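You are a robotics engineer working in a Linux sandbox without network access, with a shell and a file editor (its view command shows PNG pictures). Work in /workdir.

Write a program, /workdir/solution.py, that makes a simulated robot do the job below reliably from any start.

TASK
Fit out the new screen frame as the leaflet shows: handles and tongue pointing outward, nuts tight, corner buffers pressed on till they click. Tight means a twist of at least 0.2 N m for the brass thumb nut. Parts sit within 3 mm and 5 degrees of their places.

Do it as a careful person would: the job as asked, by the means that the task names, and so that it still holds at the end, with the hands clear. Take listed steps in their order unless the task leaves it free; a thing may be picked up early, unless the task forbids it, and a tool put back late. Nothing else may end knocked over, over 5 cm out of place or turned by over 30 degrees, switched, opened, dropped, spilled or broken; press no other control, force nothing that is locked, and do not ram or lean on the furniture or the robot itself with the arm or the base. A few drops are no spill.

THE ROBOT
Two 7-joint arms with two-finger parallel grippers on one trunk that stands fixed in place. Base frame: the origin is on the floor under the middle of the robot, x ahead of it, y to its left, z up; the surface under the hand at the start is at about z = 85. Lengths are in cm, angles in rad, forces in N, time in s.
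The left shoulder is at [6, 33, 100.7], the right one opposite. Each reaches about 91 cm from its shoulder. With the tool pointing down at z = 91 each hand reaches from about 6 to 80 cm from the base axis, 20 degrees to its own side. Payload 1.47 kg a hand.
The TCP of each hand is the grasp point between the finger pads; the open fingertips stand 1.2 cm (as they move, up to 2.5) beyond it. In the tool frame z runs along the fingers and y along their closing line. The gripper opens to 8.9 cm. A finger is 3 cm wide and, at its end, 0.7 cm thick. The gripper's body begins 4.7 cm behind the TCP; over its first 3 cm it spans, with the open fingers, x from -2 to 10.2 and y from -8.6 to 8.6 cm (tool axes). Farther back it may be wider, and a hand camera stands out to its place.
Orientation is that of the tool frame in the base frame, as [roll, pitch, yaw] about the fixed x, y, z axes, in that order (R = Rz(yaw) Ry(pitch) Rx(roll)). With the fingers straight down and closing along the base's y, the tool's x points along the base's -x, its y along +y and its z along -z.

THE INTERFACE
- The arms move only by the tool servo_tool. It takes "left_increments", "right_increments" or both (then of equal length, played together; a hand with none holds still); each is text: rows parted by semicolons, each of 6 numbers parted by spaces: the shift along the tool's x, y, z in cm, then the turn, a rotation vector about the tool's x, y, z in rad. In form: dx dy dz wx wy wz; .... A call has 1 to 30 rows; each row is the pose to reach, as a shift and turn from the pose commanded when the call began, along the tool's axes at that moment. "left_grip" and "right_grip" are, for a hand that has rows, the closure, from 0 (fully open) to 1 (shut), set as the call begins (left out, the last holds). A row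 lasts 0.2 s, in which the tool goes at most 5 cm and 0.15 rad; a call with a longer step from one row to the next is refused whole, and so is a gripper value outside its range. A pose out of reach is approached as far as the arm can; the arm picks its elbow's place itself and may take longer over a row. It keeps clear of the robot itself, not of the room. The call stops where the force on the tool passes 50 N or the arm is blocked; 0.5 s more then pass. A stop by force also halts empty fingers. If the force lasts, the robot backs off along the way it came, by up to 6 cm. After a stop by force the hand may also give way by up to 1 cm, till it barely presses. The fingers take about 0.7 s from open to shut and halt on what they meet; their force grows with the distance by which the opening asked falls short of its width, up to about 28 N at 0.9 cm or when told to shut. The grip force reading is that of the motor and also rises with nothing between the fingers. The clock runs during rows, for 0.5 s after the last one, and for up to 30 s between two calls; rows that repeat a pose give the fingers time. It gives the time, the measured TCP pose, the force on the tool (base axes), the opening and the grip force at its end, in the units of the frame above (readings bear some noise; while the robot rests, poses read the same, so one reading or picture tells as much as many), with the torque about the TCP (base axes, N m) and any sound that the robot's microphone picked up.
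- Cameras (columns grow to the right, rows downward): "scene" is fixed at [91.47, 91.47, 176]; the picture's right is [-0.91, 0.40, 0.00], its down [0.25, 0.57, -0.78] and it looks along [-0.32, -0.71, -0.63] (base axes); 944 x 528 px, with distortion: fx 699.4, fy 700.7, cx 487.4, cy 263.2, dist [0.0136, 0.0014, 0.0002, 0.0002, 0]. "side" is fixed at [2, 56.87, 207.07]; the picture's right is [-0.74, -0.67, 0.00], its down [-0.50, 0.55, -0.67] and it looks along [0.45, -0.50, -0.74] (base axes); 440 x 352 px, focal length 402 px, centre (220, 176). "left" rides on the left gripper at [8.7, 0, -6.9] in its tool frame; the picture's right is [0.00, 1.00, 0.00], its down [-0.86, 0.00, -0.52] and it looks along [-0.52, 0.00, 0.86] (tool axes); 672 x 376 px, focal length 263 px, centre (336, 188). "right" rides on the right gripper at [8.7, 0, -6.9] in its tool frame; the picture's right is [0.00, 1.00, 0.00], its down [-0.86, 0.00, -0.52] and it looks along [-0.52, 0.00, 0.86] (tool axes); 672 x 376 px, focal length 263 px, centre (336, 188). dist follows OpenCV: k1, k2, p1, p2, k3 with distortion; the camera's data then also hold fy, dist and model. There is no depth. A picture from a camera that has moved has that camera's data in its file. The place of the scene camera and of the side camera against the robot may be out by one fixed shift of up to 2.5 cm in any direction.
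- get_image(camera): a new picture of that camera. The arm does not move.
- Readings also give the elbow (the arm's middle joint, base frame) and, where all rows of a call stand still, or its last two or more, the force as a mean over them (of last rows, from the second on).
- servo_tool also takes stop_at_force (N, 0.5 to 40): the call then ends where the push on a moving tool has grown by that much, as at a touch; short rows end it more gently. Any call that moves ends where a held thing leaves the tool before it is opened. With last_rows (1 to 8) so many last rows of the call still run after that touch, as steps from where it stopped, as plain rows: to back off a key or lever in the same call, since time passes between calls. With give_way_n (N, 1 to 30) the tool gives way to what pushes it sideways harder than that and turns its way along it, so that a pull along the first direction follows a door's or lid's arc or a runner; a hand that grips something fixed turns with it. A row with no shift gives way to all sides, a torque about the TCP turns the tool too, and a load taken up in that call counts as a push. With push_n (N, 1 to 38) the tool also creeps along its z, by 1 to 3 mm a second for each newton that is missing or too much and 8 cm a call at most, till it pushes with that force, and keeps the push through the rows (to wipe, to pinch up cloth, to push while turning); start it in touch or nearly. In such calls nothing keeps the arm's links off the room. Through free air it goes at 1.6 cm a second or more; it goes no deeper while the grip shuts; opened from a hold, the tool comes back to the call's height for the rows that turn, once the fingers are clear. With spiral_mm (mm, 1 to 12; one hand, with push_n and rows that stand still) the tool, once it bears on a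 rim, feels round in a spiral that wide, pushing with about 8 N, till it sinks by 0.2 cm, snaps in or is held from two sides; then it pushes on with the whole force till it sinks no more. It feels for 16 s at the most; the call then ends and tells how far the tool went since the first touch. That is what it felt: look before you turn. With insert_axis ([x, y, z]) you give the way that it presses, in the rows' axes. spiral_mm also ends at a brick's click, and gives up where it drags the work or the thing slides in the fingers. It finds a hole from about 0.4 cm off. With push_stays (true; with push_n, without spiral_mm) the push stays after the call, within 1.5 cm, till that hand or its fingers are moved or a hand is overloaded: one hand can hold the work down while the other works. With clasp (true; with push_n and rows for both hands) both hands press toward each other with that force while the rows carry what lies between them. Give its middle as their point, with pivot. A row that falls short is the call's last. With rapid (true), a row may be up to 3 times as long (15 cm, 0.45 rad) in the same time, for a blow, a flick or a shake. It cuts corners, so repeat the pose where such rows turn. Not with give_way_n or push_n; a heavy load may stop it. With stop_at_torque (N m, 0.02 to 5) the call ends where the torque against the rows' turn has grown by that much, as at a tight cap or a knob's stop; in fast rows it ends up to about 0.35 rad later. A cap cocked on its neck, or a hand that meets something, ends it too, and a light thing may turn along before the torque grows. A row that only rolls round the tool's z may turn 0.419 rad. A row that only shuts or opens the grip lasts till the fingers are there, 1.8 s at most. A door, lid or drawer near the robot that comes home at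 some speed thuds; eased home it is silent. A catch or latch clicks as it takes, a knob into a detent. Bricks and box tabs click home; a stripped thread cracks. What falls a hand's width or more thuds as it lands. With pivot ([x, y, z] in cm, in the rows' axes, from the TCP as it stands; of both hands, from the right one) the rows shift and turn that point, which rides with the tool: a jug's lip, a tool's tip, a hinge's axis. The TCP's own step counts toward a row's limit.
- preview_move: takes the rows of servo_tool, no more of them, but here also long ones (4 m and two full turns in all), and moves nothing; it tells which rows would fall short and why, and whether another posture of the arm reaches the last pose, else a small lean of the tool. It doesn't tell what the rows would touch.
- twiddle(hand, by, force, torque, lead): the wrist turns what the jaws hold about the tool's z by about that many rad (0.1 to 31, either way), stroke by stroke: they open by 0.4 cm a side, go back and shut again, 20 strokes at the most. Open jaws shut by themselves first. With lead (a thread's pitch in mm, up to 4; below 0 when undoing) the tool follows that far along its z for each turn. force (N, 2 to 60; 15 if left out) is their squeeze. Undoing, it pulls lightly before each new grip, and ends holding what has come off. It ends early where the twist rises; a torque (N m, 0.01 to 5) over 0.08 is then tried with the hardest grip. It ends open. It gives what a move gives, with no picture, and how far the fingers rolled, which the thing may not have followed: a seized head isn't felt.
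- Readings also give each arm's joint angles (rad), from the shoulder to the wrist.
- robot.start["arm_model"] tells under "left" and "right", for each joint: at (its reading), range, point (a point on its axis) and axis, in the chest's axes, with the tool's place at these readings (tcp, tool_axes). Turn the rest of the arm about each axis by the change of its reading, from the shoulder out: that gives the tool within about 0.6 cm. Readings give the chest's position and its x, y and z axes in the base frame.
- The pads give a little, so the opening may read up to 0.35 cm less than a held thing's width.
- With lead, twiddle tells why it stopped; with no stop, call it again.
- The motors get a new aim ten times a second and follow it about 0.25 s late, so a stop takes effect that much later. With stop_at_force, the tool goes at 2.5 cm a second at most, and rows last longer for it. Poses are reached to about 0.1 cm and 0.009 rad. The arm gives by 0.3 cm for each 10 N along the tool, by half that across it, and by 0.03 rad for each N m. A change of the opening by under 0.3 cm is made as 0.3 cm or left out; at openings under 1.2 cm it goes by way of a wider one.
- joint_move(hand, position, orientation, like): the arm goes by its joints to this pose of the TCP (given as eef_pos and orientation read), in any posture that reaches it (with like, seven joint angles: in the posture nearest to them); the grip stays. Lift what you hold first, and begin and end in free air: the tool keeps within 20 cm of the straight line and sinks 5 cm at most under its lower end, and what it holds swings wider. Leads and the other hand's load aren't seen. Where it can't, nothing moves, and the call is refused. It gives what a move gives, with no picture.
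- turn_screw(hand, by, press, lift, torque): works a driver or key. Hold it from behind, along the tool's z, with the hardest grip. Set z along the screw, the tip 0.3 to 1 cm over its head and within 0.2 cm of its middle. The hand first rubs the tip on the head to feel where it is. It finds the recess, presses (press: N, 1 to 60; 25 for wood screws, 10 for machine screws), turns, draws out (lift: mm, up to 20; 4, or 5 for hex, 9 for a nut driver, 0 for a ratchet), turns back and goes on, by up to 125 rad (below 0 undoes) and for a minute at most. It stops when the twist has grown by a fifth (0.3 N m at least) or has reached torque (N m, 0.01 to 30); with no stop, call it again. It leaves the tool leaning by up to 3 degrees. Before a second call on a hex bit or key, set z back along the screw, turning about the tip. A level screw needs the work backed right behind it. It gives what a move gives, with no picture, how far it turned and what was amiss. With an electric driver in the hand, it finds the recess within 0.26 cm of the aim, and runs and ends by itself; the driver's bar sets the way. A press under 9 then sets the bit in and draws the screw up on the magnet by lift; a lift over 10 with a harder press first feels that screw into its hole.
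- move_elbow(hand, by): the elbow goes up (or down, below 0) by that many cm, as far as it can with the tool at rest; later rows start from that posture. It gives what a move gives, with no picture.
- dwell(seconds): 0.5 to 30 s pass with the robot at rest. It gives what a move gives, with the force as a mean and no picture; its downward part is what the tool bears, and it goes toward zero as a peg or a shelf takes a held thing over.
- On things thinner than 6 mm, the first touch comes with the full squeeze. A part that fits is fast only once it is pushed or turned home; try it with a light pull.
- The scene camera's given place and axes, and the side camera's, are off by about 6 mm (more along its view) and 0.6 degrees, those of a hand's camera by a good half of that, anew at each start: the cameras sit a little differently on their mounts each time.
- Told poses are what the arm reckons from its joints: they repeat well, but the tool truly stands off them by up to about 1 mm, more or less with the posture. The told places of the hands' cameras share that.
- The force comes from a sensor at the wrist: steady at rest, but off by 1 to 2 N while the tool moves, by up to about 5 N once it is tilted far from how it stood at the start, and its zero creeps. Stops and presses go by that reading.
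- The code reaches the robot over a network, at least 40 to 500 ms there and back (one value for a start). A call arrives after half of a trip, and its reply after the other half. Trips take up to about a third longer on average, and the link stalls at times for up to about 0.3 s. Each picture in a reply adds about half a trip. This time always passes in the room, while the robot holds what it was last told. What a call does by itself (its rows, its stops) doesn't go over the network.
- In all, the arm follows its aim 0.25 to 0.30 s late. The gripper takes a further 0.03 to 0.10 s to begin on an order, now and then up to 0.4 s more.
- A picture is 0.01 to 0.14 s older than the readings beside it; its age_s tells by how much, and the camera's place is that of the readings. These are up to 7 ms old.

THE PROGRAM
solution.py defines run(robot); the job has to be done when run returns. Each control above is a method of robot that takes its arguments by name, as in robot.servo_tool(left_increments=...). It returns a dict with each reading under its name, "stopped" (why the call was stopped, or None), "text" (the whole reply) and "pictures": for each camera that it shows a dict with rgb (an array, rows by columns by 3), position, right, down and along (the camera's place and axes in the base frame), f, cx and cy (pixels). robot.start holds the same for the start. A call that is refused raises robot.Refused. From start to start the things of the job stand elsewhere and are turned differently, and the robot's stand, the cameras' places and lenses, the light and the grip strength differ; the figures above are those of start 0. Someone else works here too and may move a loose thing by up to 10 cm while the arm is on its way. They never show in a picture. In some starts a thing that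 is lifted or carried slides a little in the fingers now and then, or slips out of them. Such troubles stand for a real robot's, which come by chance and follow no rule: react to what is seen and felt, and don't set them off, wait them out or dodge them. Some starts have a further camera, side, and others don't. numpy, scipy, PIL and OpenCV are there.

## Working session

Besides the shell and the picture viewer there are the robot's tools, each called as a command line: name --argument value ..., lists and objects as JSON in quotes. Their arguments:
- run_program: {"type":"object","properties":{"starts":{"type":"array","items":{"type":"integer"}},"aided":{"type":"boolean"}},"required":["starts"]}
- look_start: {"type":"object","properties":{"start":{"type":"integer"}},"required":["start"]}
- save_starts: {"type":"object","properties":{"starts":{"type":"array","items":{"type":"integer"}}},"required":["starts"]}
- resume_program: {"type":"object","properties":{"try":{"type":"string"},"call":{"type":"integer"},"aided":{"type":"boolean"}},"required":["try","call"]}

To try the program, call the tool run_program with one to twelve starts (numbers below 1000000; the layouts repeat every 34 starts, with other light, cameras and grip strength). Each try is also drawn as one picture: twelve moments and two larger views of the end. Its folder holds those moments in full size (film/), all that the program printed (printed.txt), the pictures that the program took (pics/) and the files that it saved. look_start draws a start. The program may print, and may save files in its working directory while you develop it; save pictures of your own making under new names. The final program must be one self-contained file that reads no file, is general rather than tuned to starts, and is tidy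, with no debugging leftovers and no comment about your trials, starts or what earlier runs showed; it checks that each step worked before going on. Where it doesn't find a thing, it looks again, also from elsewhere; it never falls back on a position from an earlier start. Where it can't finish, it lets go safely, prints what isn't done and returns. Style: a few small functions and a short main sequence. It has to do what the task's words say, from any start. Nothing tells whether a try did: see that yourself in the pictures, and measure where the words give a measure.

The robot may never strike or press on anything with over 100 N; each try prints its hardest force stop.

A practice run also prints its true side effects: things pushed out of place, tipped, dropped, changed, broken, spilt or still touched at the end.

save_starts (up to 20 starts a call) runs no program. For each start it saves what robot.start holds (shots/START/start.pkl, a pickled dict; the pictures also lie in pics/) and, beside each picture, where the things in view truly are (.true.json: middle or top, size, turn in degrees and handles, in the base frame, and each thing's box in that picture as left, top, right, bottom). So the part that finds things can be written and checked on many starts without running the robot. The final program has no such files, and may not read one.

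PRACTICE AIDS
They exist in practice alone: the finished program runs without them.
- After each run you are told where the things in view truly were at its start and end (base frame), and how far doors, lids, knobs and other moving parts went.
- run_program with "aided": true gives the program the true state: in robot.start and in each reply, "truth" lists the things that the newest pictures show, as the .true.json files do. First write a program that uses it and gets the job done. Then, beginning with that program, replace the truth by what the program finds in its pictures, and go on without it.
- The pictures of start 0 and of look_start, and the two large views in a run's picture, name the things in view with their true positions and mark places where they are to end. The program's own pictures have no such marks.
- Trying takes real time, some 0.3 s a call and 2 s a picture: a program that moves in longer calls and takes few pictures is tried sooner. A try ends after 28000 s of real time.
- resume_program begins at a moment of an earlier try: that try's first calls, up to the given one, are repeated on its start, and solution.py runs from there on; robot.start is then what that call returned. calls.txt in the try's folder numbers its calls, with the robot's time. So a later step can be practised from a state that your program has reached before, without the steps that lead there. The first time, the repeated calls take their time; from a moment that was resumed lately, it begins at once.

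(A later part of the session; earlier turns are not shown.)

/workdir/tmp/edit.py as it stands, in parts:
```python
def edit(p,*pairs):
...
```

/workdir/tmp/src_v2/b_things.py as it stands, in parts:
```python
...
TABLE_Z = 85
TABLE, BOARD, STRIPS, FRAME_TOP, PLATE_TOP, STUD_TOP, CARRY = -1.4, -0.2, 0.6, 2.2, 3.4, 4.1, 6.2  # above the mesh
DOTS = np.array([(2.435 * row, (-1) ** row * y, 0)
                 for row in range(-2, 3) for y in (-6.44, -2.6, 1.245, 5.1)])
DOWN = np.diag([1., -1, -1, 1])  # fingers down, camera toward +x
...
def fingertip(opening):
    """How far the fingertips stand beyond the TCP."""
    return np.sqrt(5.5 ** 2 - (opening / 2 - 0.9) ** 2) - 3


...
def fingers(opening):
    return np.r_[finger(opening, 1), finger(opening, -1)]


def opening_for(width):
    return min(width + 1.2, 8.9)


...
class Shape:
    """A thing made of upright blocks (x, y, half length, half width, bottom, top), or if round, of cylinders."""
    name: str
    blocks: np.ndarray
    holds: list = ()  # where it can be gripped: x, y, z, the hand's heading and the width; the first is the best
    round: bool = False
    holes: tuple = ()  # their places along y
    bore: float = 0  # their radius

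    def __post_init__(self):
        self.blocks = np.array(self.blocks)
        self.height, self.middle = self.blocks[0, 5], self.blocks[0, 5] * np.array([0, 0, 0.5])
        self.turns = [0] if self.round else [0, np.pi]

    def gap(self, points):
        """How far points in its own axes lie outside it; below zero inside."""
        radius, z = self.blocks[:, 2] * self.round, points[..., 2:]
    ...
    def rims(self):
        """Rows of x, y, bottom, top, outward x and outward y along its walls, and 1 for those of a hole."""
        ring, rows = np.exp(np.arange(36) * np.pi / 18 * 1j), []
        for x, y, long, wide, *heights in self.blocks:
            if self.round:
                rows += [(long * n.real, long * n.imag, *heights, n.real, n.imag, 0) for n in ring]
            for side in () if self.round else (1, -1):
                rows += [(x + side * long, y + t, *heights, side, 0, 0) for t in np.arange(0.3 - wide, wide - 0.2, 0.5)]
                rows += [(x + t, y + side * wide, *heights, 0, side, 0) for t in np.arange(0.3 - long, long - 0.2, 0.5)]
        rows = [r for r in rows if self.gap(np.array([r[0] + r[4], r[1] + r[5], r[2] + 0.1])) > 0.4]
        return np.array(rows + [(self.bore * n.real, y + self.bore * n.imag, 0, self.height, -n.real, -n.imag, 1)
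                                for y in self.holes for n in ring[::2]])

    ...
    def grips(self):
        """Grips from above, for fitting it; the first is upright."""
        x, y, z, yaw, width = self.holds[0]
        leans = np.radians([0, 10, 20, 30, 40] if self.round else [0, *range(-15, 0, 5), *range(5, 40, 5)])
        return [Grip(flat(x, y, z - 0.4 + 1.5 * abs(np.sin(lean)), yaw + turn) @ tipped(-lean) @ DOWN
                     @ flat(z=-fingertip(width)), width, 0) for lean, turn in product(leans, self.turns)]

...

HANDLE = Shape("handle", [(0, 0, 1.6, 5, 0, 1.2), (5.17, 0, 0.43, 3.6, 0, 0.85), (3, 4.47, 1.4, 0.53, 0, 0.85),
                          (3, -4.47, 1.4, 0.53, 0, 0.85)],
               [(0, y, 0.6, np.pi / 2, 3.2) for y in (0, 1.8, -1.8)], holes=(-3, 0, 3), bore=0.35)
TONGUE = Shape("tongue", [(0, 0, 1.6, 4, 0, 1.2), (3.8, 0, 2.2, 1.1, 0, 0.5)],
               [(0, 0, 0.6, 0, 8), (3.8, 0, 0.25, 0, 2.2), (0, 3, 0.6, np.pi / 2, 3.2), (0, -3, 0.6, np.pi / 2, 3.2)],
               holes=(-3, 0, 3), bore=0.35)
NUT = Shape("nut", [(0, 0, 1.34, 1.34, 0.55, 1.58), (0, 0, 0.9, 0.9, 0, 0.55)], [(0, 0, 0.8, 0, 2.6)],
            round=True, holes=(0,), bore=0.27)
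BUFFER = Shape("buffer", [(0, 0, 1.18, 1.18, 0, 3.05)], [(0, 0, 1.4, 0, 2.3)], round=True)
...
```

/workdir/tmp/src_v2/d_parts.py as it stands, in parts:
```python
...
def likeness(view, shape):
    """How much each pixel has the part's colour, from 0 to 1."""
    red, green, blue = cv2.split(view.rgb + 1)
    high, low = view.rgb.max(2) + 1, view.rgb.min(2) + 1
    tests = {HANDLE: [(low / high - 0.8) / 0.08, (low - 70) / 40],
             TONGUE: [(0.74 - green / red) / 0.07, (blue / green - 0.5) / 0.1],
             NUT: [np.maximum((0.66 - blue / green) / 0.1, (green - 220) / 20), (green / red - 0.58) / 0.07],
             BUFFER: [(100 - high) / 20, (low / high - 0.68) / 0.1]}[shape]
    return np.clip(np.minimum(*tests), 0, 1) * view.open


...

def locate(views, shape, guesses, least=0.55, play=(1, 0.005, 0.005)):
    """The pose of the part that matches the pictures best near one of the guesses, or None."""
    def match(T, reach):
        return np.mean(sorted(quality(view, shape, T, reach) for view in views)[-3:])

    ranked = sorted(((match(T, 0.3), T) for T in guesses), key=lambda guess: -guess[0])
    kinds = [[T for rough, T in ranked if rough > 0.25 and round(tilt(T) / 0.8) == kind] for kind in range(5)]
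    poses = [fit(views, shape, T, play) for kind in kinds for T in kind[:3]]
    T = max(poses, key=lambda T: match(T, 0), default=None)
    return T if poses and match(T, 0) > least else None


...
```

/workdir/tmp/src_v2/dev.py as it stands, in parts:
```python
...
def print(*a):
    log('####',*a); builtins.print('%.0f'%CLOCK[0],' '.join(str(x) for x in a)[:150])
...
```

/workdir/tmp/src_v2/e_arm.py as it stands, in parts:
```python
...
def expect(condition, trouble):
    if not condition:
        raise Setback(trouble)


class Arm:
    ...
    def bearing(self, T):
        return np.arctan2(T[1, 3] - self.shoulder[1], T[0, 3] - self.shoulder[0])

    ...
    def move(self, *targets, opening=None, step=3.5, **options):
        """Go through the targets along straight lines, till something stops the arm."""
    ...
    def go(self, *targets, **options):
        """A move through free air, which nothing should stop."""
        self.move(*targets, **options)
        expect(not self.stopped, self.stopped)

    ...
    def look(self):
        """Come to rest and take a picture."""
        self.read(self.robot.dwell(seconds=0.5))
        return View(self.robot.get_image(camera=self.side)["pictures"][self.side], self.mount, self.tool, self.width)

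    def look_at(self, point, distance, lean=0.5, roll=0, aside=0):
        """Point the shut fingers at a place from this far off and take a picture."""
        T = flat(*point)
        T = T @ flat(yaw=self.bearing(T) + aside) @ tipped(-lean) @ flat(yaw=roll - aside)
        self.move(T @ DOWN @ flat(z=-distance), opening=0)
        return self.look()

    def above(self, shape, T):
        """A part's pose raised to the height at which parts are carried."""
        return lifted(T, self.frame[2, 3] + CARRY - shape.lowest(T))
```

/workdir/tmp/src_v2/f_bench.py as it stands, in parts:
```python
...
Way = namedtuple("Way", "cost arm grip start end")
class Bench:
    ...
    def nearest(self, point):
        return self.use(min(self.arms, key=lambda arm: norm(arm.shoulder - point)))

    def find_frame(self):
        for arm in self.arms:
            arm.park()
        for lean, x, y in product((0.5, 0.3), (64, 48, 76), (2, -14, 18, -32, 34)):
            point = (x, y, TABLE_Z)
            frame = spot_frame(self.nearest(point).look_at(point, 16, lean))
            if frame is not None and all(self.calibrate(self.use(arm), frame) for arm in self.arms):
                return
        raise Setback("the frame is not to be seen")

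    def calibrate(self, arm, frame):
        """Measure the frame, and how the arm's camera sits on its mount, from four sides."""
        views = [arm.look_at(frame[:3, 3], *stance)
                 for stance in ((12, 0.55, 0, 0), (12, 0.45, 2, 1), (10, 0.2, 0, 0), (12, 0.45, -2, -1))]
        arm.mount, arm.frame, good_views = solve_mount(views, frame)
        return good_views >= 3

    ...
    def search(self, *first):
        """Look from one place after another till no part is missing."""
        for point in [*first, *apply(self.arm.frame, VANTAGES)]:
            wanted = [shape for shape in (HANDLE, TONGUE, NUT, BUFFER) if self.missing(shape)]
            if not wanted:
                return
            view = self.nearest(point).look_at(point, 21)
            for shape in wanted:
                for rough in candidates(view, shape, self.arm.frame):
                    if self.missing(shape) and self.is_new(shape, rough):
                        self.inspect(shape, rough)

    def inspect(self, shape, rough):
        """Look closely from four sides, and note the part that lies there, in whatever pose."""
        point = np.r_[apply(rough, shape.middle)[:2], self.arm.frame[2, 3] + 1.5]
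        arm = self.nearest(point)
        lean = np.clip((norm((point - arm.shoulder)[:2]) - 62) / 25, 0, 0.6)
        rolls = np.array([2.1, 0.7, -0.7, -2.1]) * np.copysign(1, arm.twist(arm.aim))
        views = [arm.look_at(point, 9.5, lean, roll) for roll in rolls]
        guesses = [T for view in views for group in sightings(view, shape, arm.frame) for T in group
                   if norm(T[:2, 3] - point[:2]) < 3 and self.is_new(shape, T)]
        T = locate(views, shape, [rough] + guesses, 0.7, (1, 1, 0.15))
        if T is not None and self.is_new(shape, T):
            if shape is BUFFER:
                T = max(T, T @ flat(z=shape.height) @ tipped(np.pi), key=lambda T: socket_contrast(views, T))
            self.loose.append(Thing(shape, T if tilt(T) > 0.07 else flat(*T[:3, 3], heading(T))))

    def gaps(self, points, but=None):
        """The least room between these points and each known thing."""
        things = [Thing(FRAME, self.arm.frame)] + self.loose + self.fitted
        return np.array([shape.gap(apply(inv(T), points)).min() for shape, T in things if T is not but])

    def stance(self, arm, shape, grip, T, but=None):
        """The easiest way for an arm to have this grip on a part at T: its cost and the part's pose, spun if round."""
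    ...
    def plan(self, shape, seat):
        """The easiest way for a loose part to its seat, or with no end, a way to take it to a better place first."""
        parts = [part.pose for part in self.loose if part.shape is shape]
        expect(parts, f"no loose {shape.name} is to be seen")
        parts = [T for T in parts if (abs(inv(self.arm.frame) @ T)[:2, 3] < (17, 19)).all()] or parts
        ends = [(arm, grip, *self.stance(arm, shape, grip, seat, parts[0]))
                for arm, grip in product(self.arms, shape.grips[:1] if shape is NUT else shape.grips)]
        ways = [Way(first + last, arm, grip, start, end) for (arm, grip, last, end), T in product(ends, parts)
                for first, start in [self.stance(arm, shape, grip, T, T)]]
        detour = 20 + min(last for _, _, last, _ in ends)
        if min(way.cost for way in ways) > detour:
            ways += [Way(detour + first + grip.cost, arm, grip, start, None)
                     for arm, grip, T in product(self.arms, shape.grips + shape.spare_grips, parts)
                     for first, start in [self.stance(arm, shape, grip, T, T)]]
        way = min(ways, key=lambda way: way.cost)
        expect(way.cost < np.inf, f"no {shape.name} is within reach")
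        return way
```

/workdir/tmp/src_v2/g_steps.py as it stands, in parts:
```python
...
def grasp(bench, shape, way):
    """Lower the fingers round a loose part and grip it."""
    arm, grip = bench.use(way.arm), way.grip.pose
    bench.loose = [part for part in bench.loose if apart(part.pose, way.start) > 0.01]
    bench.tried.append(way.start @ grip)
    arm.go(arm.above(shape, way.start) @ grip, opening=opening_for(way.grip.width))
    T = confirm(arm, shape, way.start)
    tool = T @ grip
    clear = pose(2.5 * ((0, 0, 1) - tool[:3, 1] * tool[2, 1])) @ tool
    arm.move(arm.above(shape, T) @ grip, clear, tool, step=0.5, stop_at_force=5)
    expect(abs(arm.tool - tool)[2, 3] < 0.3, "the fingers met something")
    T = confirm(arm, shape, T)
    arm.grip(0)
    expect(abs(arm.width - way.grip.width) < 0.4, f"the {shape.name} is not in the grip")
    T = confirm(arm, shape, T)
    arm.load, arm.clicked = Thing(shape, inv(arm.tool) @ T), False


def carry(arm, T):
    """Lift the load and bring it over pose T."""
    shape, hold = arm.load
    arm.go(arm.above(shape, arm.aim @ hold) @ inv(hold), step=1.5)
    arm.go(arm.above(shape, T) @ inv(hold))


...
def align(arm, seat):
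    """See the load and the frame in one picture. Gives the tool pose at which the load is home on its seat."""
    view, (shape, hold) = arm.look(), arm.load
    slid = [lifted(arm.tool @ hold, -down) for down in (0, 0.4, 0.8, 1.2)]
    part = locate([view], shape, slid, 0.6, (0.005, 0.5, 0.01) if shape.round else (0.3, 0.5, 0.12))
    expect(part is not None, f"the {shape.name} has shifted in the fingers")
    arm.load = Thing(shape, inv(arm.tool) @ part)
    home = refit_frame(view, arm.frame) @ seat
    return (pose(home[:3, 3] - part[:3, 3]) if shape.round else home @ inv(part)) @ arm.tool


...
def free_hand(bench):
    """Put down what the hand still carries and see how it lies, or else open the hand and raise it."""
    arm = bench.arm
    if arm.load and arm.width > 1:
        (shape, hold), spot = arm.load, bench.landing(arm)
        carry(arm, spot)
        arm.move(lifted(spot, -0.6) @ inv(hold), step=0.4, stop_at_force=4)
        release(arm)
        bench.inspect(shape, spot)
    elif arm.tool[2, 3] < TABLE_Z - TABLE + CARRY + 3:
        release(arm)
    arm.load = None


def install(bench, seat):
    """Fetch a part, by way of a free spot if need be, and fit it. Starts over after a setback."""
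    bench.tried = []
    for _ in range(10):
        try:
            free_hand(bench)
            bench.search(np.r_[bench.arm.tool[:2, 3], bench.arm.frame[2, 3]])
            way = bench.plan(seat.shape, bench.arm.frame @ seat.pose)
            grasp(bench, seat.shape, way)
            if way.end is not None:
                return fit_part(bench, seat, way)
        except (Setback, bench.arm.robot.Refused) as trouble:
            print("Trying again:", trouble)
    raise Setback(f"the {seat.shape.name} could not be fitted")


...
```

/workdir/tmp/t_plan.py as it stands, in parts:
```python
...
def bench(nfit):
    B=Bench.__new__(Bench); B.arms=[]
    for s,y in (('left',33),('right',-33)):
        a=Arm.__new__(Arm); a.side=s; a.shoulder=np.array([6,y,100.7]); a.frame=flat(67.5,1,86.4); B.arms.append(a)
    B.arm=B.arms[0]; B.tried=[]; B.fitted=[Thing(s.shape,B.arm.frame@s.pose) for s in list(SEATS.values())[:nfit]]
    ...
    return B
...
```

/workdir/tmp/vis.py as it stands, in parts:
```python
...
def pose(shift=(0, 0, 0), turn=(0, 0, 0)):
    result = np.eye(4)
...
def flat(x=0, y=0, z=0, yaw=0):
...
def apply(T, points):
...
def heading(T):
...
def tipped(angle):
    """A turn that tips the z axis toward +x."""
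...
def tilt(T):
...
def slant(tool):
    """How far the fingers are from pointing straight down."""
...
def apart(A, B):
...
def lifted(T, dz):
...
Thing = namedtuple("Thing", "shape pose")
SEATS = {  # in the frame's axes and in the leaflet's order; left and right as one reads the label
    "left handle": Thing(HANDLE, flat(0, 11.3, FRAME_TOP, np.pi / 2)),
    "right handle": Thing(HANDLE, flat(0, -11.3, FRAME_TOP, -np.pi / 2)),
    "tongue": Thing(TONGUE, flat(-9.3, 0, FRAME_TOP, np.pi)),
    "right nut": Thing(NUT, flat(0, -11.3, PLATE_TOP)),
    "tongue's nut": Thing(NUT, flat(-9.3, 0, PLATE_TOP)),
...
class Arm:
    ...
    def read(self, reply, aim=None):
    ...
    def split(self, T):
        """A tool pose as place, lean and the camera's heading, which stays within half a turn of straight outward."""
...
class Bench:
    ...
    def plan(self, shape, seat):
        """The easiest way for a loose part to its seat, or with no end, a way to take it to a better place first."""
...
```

View /workdir/tmp/m.png

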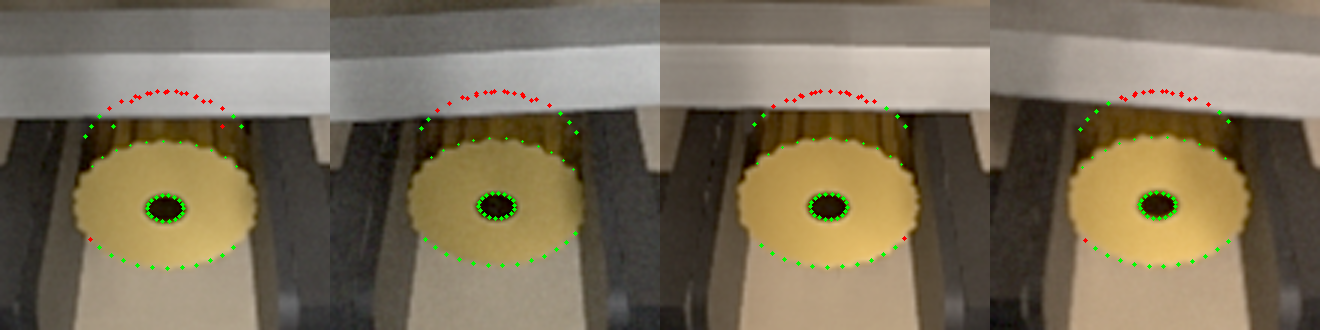

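```bash
cd /workdir; cat > tmp/e1.py <<'E'
from edit import edit
edit('b_things.py',
 (('HANDLE = Shape(','NUT = Shape('),
'''HANDLE = Shape("handle", [(0, 0, 1.6, 5, 0, 1.2), (5.17, 0, 0.43, 3.6, 0, 0.85), (3, 4.47, 1.4, 0.53, 0, 0.85),
                          (3, -4.47, 1.4, 0.53, 0, 0.85)],
               [(0, y, 0.6, np.pi / 2, 3.2) for y in (0, 1.8, -1.8)] + [(5.17, 0, 0.4, np.pi / 2, 0.86)],
               holes=(-3, 0, 3))
TONGUE = Shape("tongue", [(0, 0, 1.6, 4, 0, 1.2), (3.8, 0, 2.2, 1.1, 0, 0.5), (5.8, 0, 0.2, 1.1, 0, 1.1)],
               [(0, 0, 0.6, 0, 8), (3.8, 0, 0.25, 0, 2.2), (0, 3, 0.6, np.pi / 2, 3.2), (0, -3, 0.6, np.pi / 2, 3.2)],
               holes=(-3, 0, 3))
'''),
 ('holes=(0,), bore=0.27)','holes=(0,))'),
 ('    bore: float = 0  # their radius\n',''),
 ('(self.bore * n.real, y + self.bore * n.imag,','(BORE * n.real, y + BORE * n.imag,'),
 ('TABLE, BOARD, STRIPS, FRAME_TOP, PLATE_TOP, STUD_TOP, CARRY = -1.4, -0.2, 0.6, 2.2,','TABLE, BOARD, FRAME_TOP, PLATE_TOP, STUD_TOP, CARRY = -1.4, -0.2, 2.2,'),
 ('DOTS = np.array(','BORE = 0.29  # the radius of a hole\nDOTS = np.array('))
edit('d_parts.py',
 ('(low / high - 0.68) / 0.1]}','((low + 12) / (high + 12) - 0.7) / 0.1]}'),
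 ('least=0.55','least=0.45'))
edit('e_arm.py',
 (('    def look_at(self','    def above('),
'''    def pointing(self, point, distance, roll=0, lean=None, aside=0):
        """The tool pose that points at a place from this far off; unless told, it leans as the reach demands."""
        if lean is None:
            lean = np.clip((norm((point - self.shoulder)[:2]) - 62) / 25, 0, 0.6)
        T = flat(*point, self.bearing(flat(*point)) + aside) @ tipped(-lean) @ flat(yaw=roll - aside)
        return T @ DOWN @ flat(z=-distance)

    def look_at(self, *stance):
        """Point the shut fingers at a place and take a picture."""
        self.move(self.pointing(*stance), opening=0)
        return self.look()

'''))
edit('f_bench.py',
 ('look_at(point, 16, lean)','look_at(point, 16, 0, lean)'),
 ('((12, 0.55, 0, 0), (12, 0.45, 2, 1), (10, 0.2, 0, 0), (12, 0.45, -2, -1))','((12, 0, 0.55, 0), (12, 2, 0.45, 1), (10, 0, 0.2, 0), (12, -2, 0.45, -1))'),
 ('look_at(point, 21)','look_at(point, 21, 0, 0.5)'),
 ('        lean = np.clip((norm((point - arm.shoulder)[:2]) - 62) / 25, 0, 0.6)\n',''),
 ('look_at(point, 9.5, lean, roll)','look_at(point, 9.5, roll)'),
 (('        parts = [part.pose for part in self.loose','        way = min(ways'),
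'''        parts = [(T, 30 * (abs(inv(self.arm.frame) @ T)[:2, 3] > (17, 19)).any())  # those by the frame come first
                 for other, T in self.loose if other is shape]
        expect(parts, f"no loose {shape.name} is to be seen")
        closest = min((T for T, _ in parts), key=lambda T: apart(T, seat))
        ends = [(arm, grip, *self.stance(arm, shape, grip, seat, closest))
                for arm, grip in product(self.arms, shape.grips[:1] if shape is NUT else shape.grips)]
        ways = [Way(delay + first + last, arm, grip, start, end)
                for (arm, grip, last, end), (T, delay) in product(ends, parts)
                for first, start in [self.stance(arm, shape, grip, T, T)]]
        detour = 20 + min(last for _, _, last, _ in ends)
        ways += [Way(delay + detour + first + grip.cost, arm, grip, start, None)
                 for T, delay in parts if delay + detour < min(way.cost for way in ways)
                 for arm, grip in product(self.arms, shape.grips + shape.spare_grips)
                 for first, start in [self.stance(arm, shape, grip, T, T)]]
'''))
edit('g_steps.py',
 ('    bench.loose = [part for part in bench.loose if apart(part.pose, way.start) > 0.01]\n',''),
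 ('slid, 0.6, (0.005, 0.5, 0.01) if shape.round else (0.3, 0.5, 0.12))','slid, *((0.4, (0.005, 0.5, 0.01)) if shape.round else (0.6, (0.3, 0.5, 0.12))))'),
 ('arm.width > 1:','arm.width > 0.3:'),
 ('def carry(arm, T):','''def drag_clear(bench, shape, T):
    """Drag a hemmed-in part toward free room, with the shut fingertips on its top."""
    def room(points, shift):
        return sum(min(bench.gaps(points + share * shift).min(), 0.2 + 2 * share) for share in np.linspace(0, 1, 5))

    corners, middle = apply(T, shape.corners), apply(T, shape.middle)
    arm, top = bench.nearest(middle), np.r_[middle[:2], corners[:, 2].max()]
    shift = max((3 * flat(yaw=yaw)[:3, 0] for yaw in np.arange(16) * np.pi / 8), key=lambda way: room(corners, way))
    tools = [arm.pointing(top + share * shift, fingertip(0), roll)
             for share, roll in product((0, 0.15, 0.3), np.arange(-4, 4) * np.pi / 8)]
    tool = max(tools, key=lambda tool: room(apply(tool, fingers(0)), 0 * shift))
    arm.go(lifted(tool, CARRY), opening=0)
    arm.move(lifted(tool, middle[2] - top[2]), step=0.4, stop_at_force=3)
    arm.move(pose(shift) @ arm.aim, step=0.2, push_n=4)


def carry(arm, T):'''),
 ('''            grasp(bench, seat.shape, way)
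''','''            bench.loose = [part for part in bench.loose if apart(part.pose, way.start) > 0.01]
            if bench.gaps(apply(way.start @ way.grip.pose, fingers(opening_for(way.grip.width)))).min() < 0:
                drag_clear(bench, seat.shape, way.start)
                continue
            grasp(bench, seat.shape, way)
'''))
edit('dev.py',('least=0.55','least=0.45'))
E
cd tmp; python3 e1.py; cd ..; ./build.sh tmp/x_slip.py; cat tmp/t_plan.py | head -40
```

```text
910 tmp/vis.py
import sys,time; sys.path.insert(0,'tmp')
from vis import *
np.set_printoptions(precision=1,suppress=True,linewidth=200)
def bench(nfit):
    B=Bench.__new__(Bench); B.arms=[]
    for s,y in (('left',33),('right',-33)):
        a=Arm.__new__(Arm); a.side=s; a.shoulder=np.array([6,y,100.7]); a.frame=flat(67.5,1,86.4); B.arms.append(a)
    B.arm=B.arms[0]; B.tried=[]; B.fitted=[Thing(s.shape,B.arm.frame@s.pose) for s in list(SEATS.values())[:nfit]]
    B.loose=[Thing(NUT,flat(67,y,86.2)) for y in (-19,-31)]+[Thing(BUFFER,flat(61,y,86.2)) for y in (-19,-25,-31,34.5)]
    return B
def test(n,T,rounds=3):
    B=bench(n); seat=list(SEATS.values())[n]; sh=seat.shape; B.loose=[p for p in B.loose if p.shape is not sh or n<6]
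    for k in range(rounds):
        B.loose.append(Thing(sh,T)); t=time.time(); w=B.plan(sh,B.arm.frame@seat.pose); g=w.grip.pose
        B.loose=[p for p in B.loose if apart(p.pose,w.start)>0.01]
        s='%s %s tilt %.0f: %s cost %.1f gc %.1f w %.1f lean %.0f slant %.0f tip %s %.1fs'%(sh.name,w.start[:3,3],np.degrees(tilt(w.start)),w.arm.side,w.cost,w.grip.cost,w.grip.width,np.degrees(np.arctan2(g[2,0],-g[2,2])),np.degrees(slant(w.start@g)),apply(g,(0,0,fingertip(w.grip.width))),time.time()-t)
        if w.end is not None: print('  '*k+s,'DIRECT'); break
        w.arm.load=Thing(sh,inv(g)); w.arm.width=w.grip.width; T=B.landing(w.arm); print('  '*k+s,'->',T[:3,3],'%.0f st %.0f'%(np.degrees(tilt(T)),w.arm.stretch(T@g)))
        if tilt(T)<0.6: T=flat(*T[:2,3],86.2,heading(T))
for s in (HANDLE,TONGUE,NUT,BUFFER):
    t=time.time(); print(len(s.spare_grips),'%.1f'%(time.time()-t),end='; ')
print()
test(2,flat(64.6,-0.1,87.6,0.14)@pose(turn=(np.pi,0,0)))
test(2,flat(64.74,-3.82,87,np.radians(-150))@tipped(-0.33))
test(2,flat(62.26,-4.53,87.28,np.pi)@tipped(-0.54))
test(4,flat(59.7,-15.6,87.8)@tipped(np.pi))
test(4,flat(53.9,1,90.7)@tipped(np.pi))
test(4,flat(70,3,87.74,1)@tipped(np.pi/2))
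test(5,flat(67,-25,86.2))
test(9,flat(60.9,-21.6,87.4,-2.3)@tipped(np.pi/2))
test(9,flat(74,-25,87.4,0.3)@tipped(np.pi/2))
test(0,flat(74,24,87.4,0.3)@tipped(np.pi))
```

```bash
cd /workdir; cat > tmp/t_drag.py <<'E'
exec(open('tmp/t_plan.py').read().split('def test')[0])
def test(n,T,others=True):
    B=bench(n); seat=list(SEATS.values())[n]; sh=seat.shape
    if not others: B.loose=[p for p in B.loose if p.shape is not sh]
    B.loose.append(Thing(sh,T)); t=time.time(); w=B.plan(sh,B.arm.frame@seat.pose); g=w.grip.pose
    B.loose=[p for p in B.loose if apart(p.pose,w.start)>0.01]
    gap=B.gaps(apply(w.start@g,fingers(opening_for(w.grip.width)))).min()
    print('%s %s tilt %.0f: %s cost %.1f w %.1f slant %.0f direct %s gap %.2f %.1fs'%(sh.name,w.start[:3,3],np.degrees(tilt(w.start)),w.arm.side,w.cost,w.grip.width,np.degrees(slant(w.start@g)),w.end is not None,gap,time.time()-t))
    if gap<0:
        for a in B.arms:
            a.parked=True
            def mv(T,a=a,**k): a.aim=T; print('    ',T[:3,3],'%.0f'%np.degrees(heading(T@DOWN)),'gap %.2f'%B.gaps(apply(T,fingers(0))).min(),k)
            a.move=a.go=mv
        drag_clear(B,sh,w.start)
test(5,flat(55.3,-1.7,86.25),False)
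test(3,flat(63.8,-16.8,87.8)@tipped(np.pi))
test(5,flat(63.8,-16.8,87.8)@tipped(np.pi),False)
test(5,flat(65,-16.6,86.25),False)
test(5,flat(68.7,-12.7,87.5,-np.pi/2)@tipped(np.pi/2),False)
test(1,flat(70.6,7.9,87.5,np.radians(-78))@tipped(0.23))
test(6,flat(63,-13.3,86.25),False)
test(6,flat(75.1-1.2,9.4,86.4),False)
E
python3 tmp/t_drag.py
```

```text
nut [55.3 -1.7 86.2] tilt 0: right cost 63.1 w 2.6 slant 0 direct False gap -0.07 3.1s
     [54.7 -2.3 96.5] 100 gap 2.65 {'opening': 0}
     [54.7 -2.3 89.5] 100 gap 0.33 {'step': 0.4, 'stop_at_force': 3}
     [52.5 -4.5 89.5] 100 gap 1.85 {'step': 0.2, 'push_n': 4}
nut [ 67.  -31.   86.2] tilt 0: right cost 32.9 w 2.6 slant 0 direct True gap 3.43 1.7s
nut [ 63.8 -16.8  87.8] tilt 180: right cost 65.3 w 2.6 slant 0 direct False gap 0.26 1.6s
nut [ 65.  -16.6  86.2] tilt 0: right cost 28.8 w 2.6 slant 0 direct False gap 0.34 2.0s
nut [ 68.7 -12.7  87.5] tilt 90: right cost 68.7 w 2.6 slant 30 direct False gap -0.32 1.2s
     [ 67.5 -13.6  97.5] -5 gap 3.47 {'opening': 0}
     [ 67.5 -13.6  89.9] -5 gap 0.23 {'step': 0.4, 'stop_at_force': 3}
     [ 64.5 -13.6  89.9] -5 gap -0.28 {'step': 0.2, 'push_n': 4}
handle [70.6  7.9 87.5] tilt 13: right cost 10.8 w 3.2 slant 37 direct True gap 0.26 0.0s
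buffer [ 63.  -13.3  86.2] tilt 0: right cost 39.6 w 2.3 slant 40 direct True gap 0.03 2.5s
buffer [73.9  9.4 86.4] tilt 0: left cost 53.9 w 2.3 slant 20 direct True gap -1.06 1.5s
     [72.4  9.1 97.9] 27 gap 4.19 {'opening': 0}
     [72.4  9.1 90.2] 27 gap 0.26 {'step': 0.4, 'stop_at_force': 3}
     [70.3  6.9 90.2] 27 gap 0.92 {'step': 0.2, 'push_n': 4}
```

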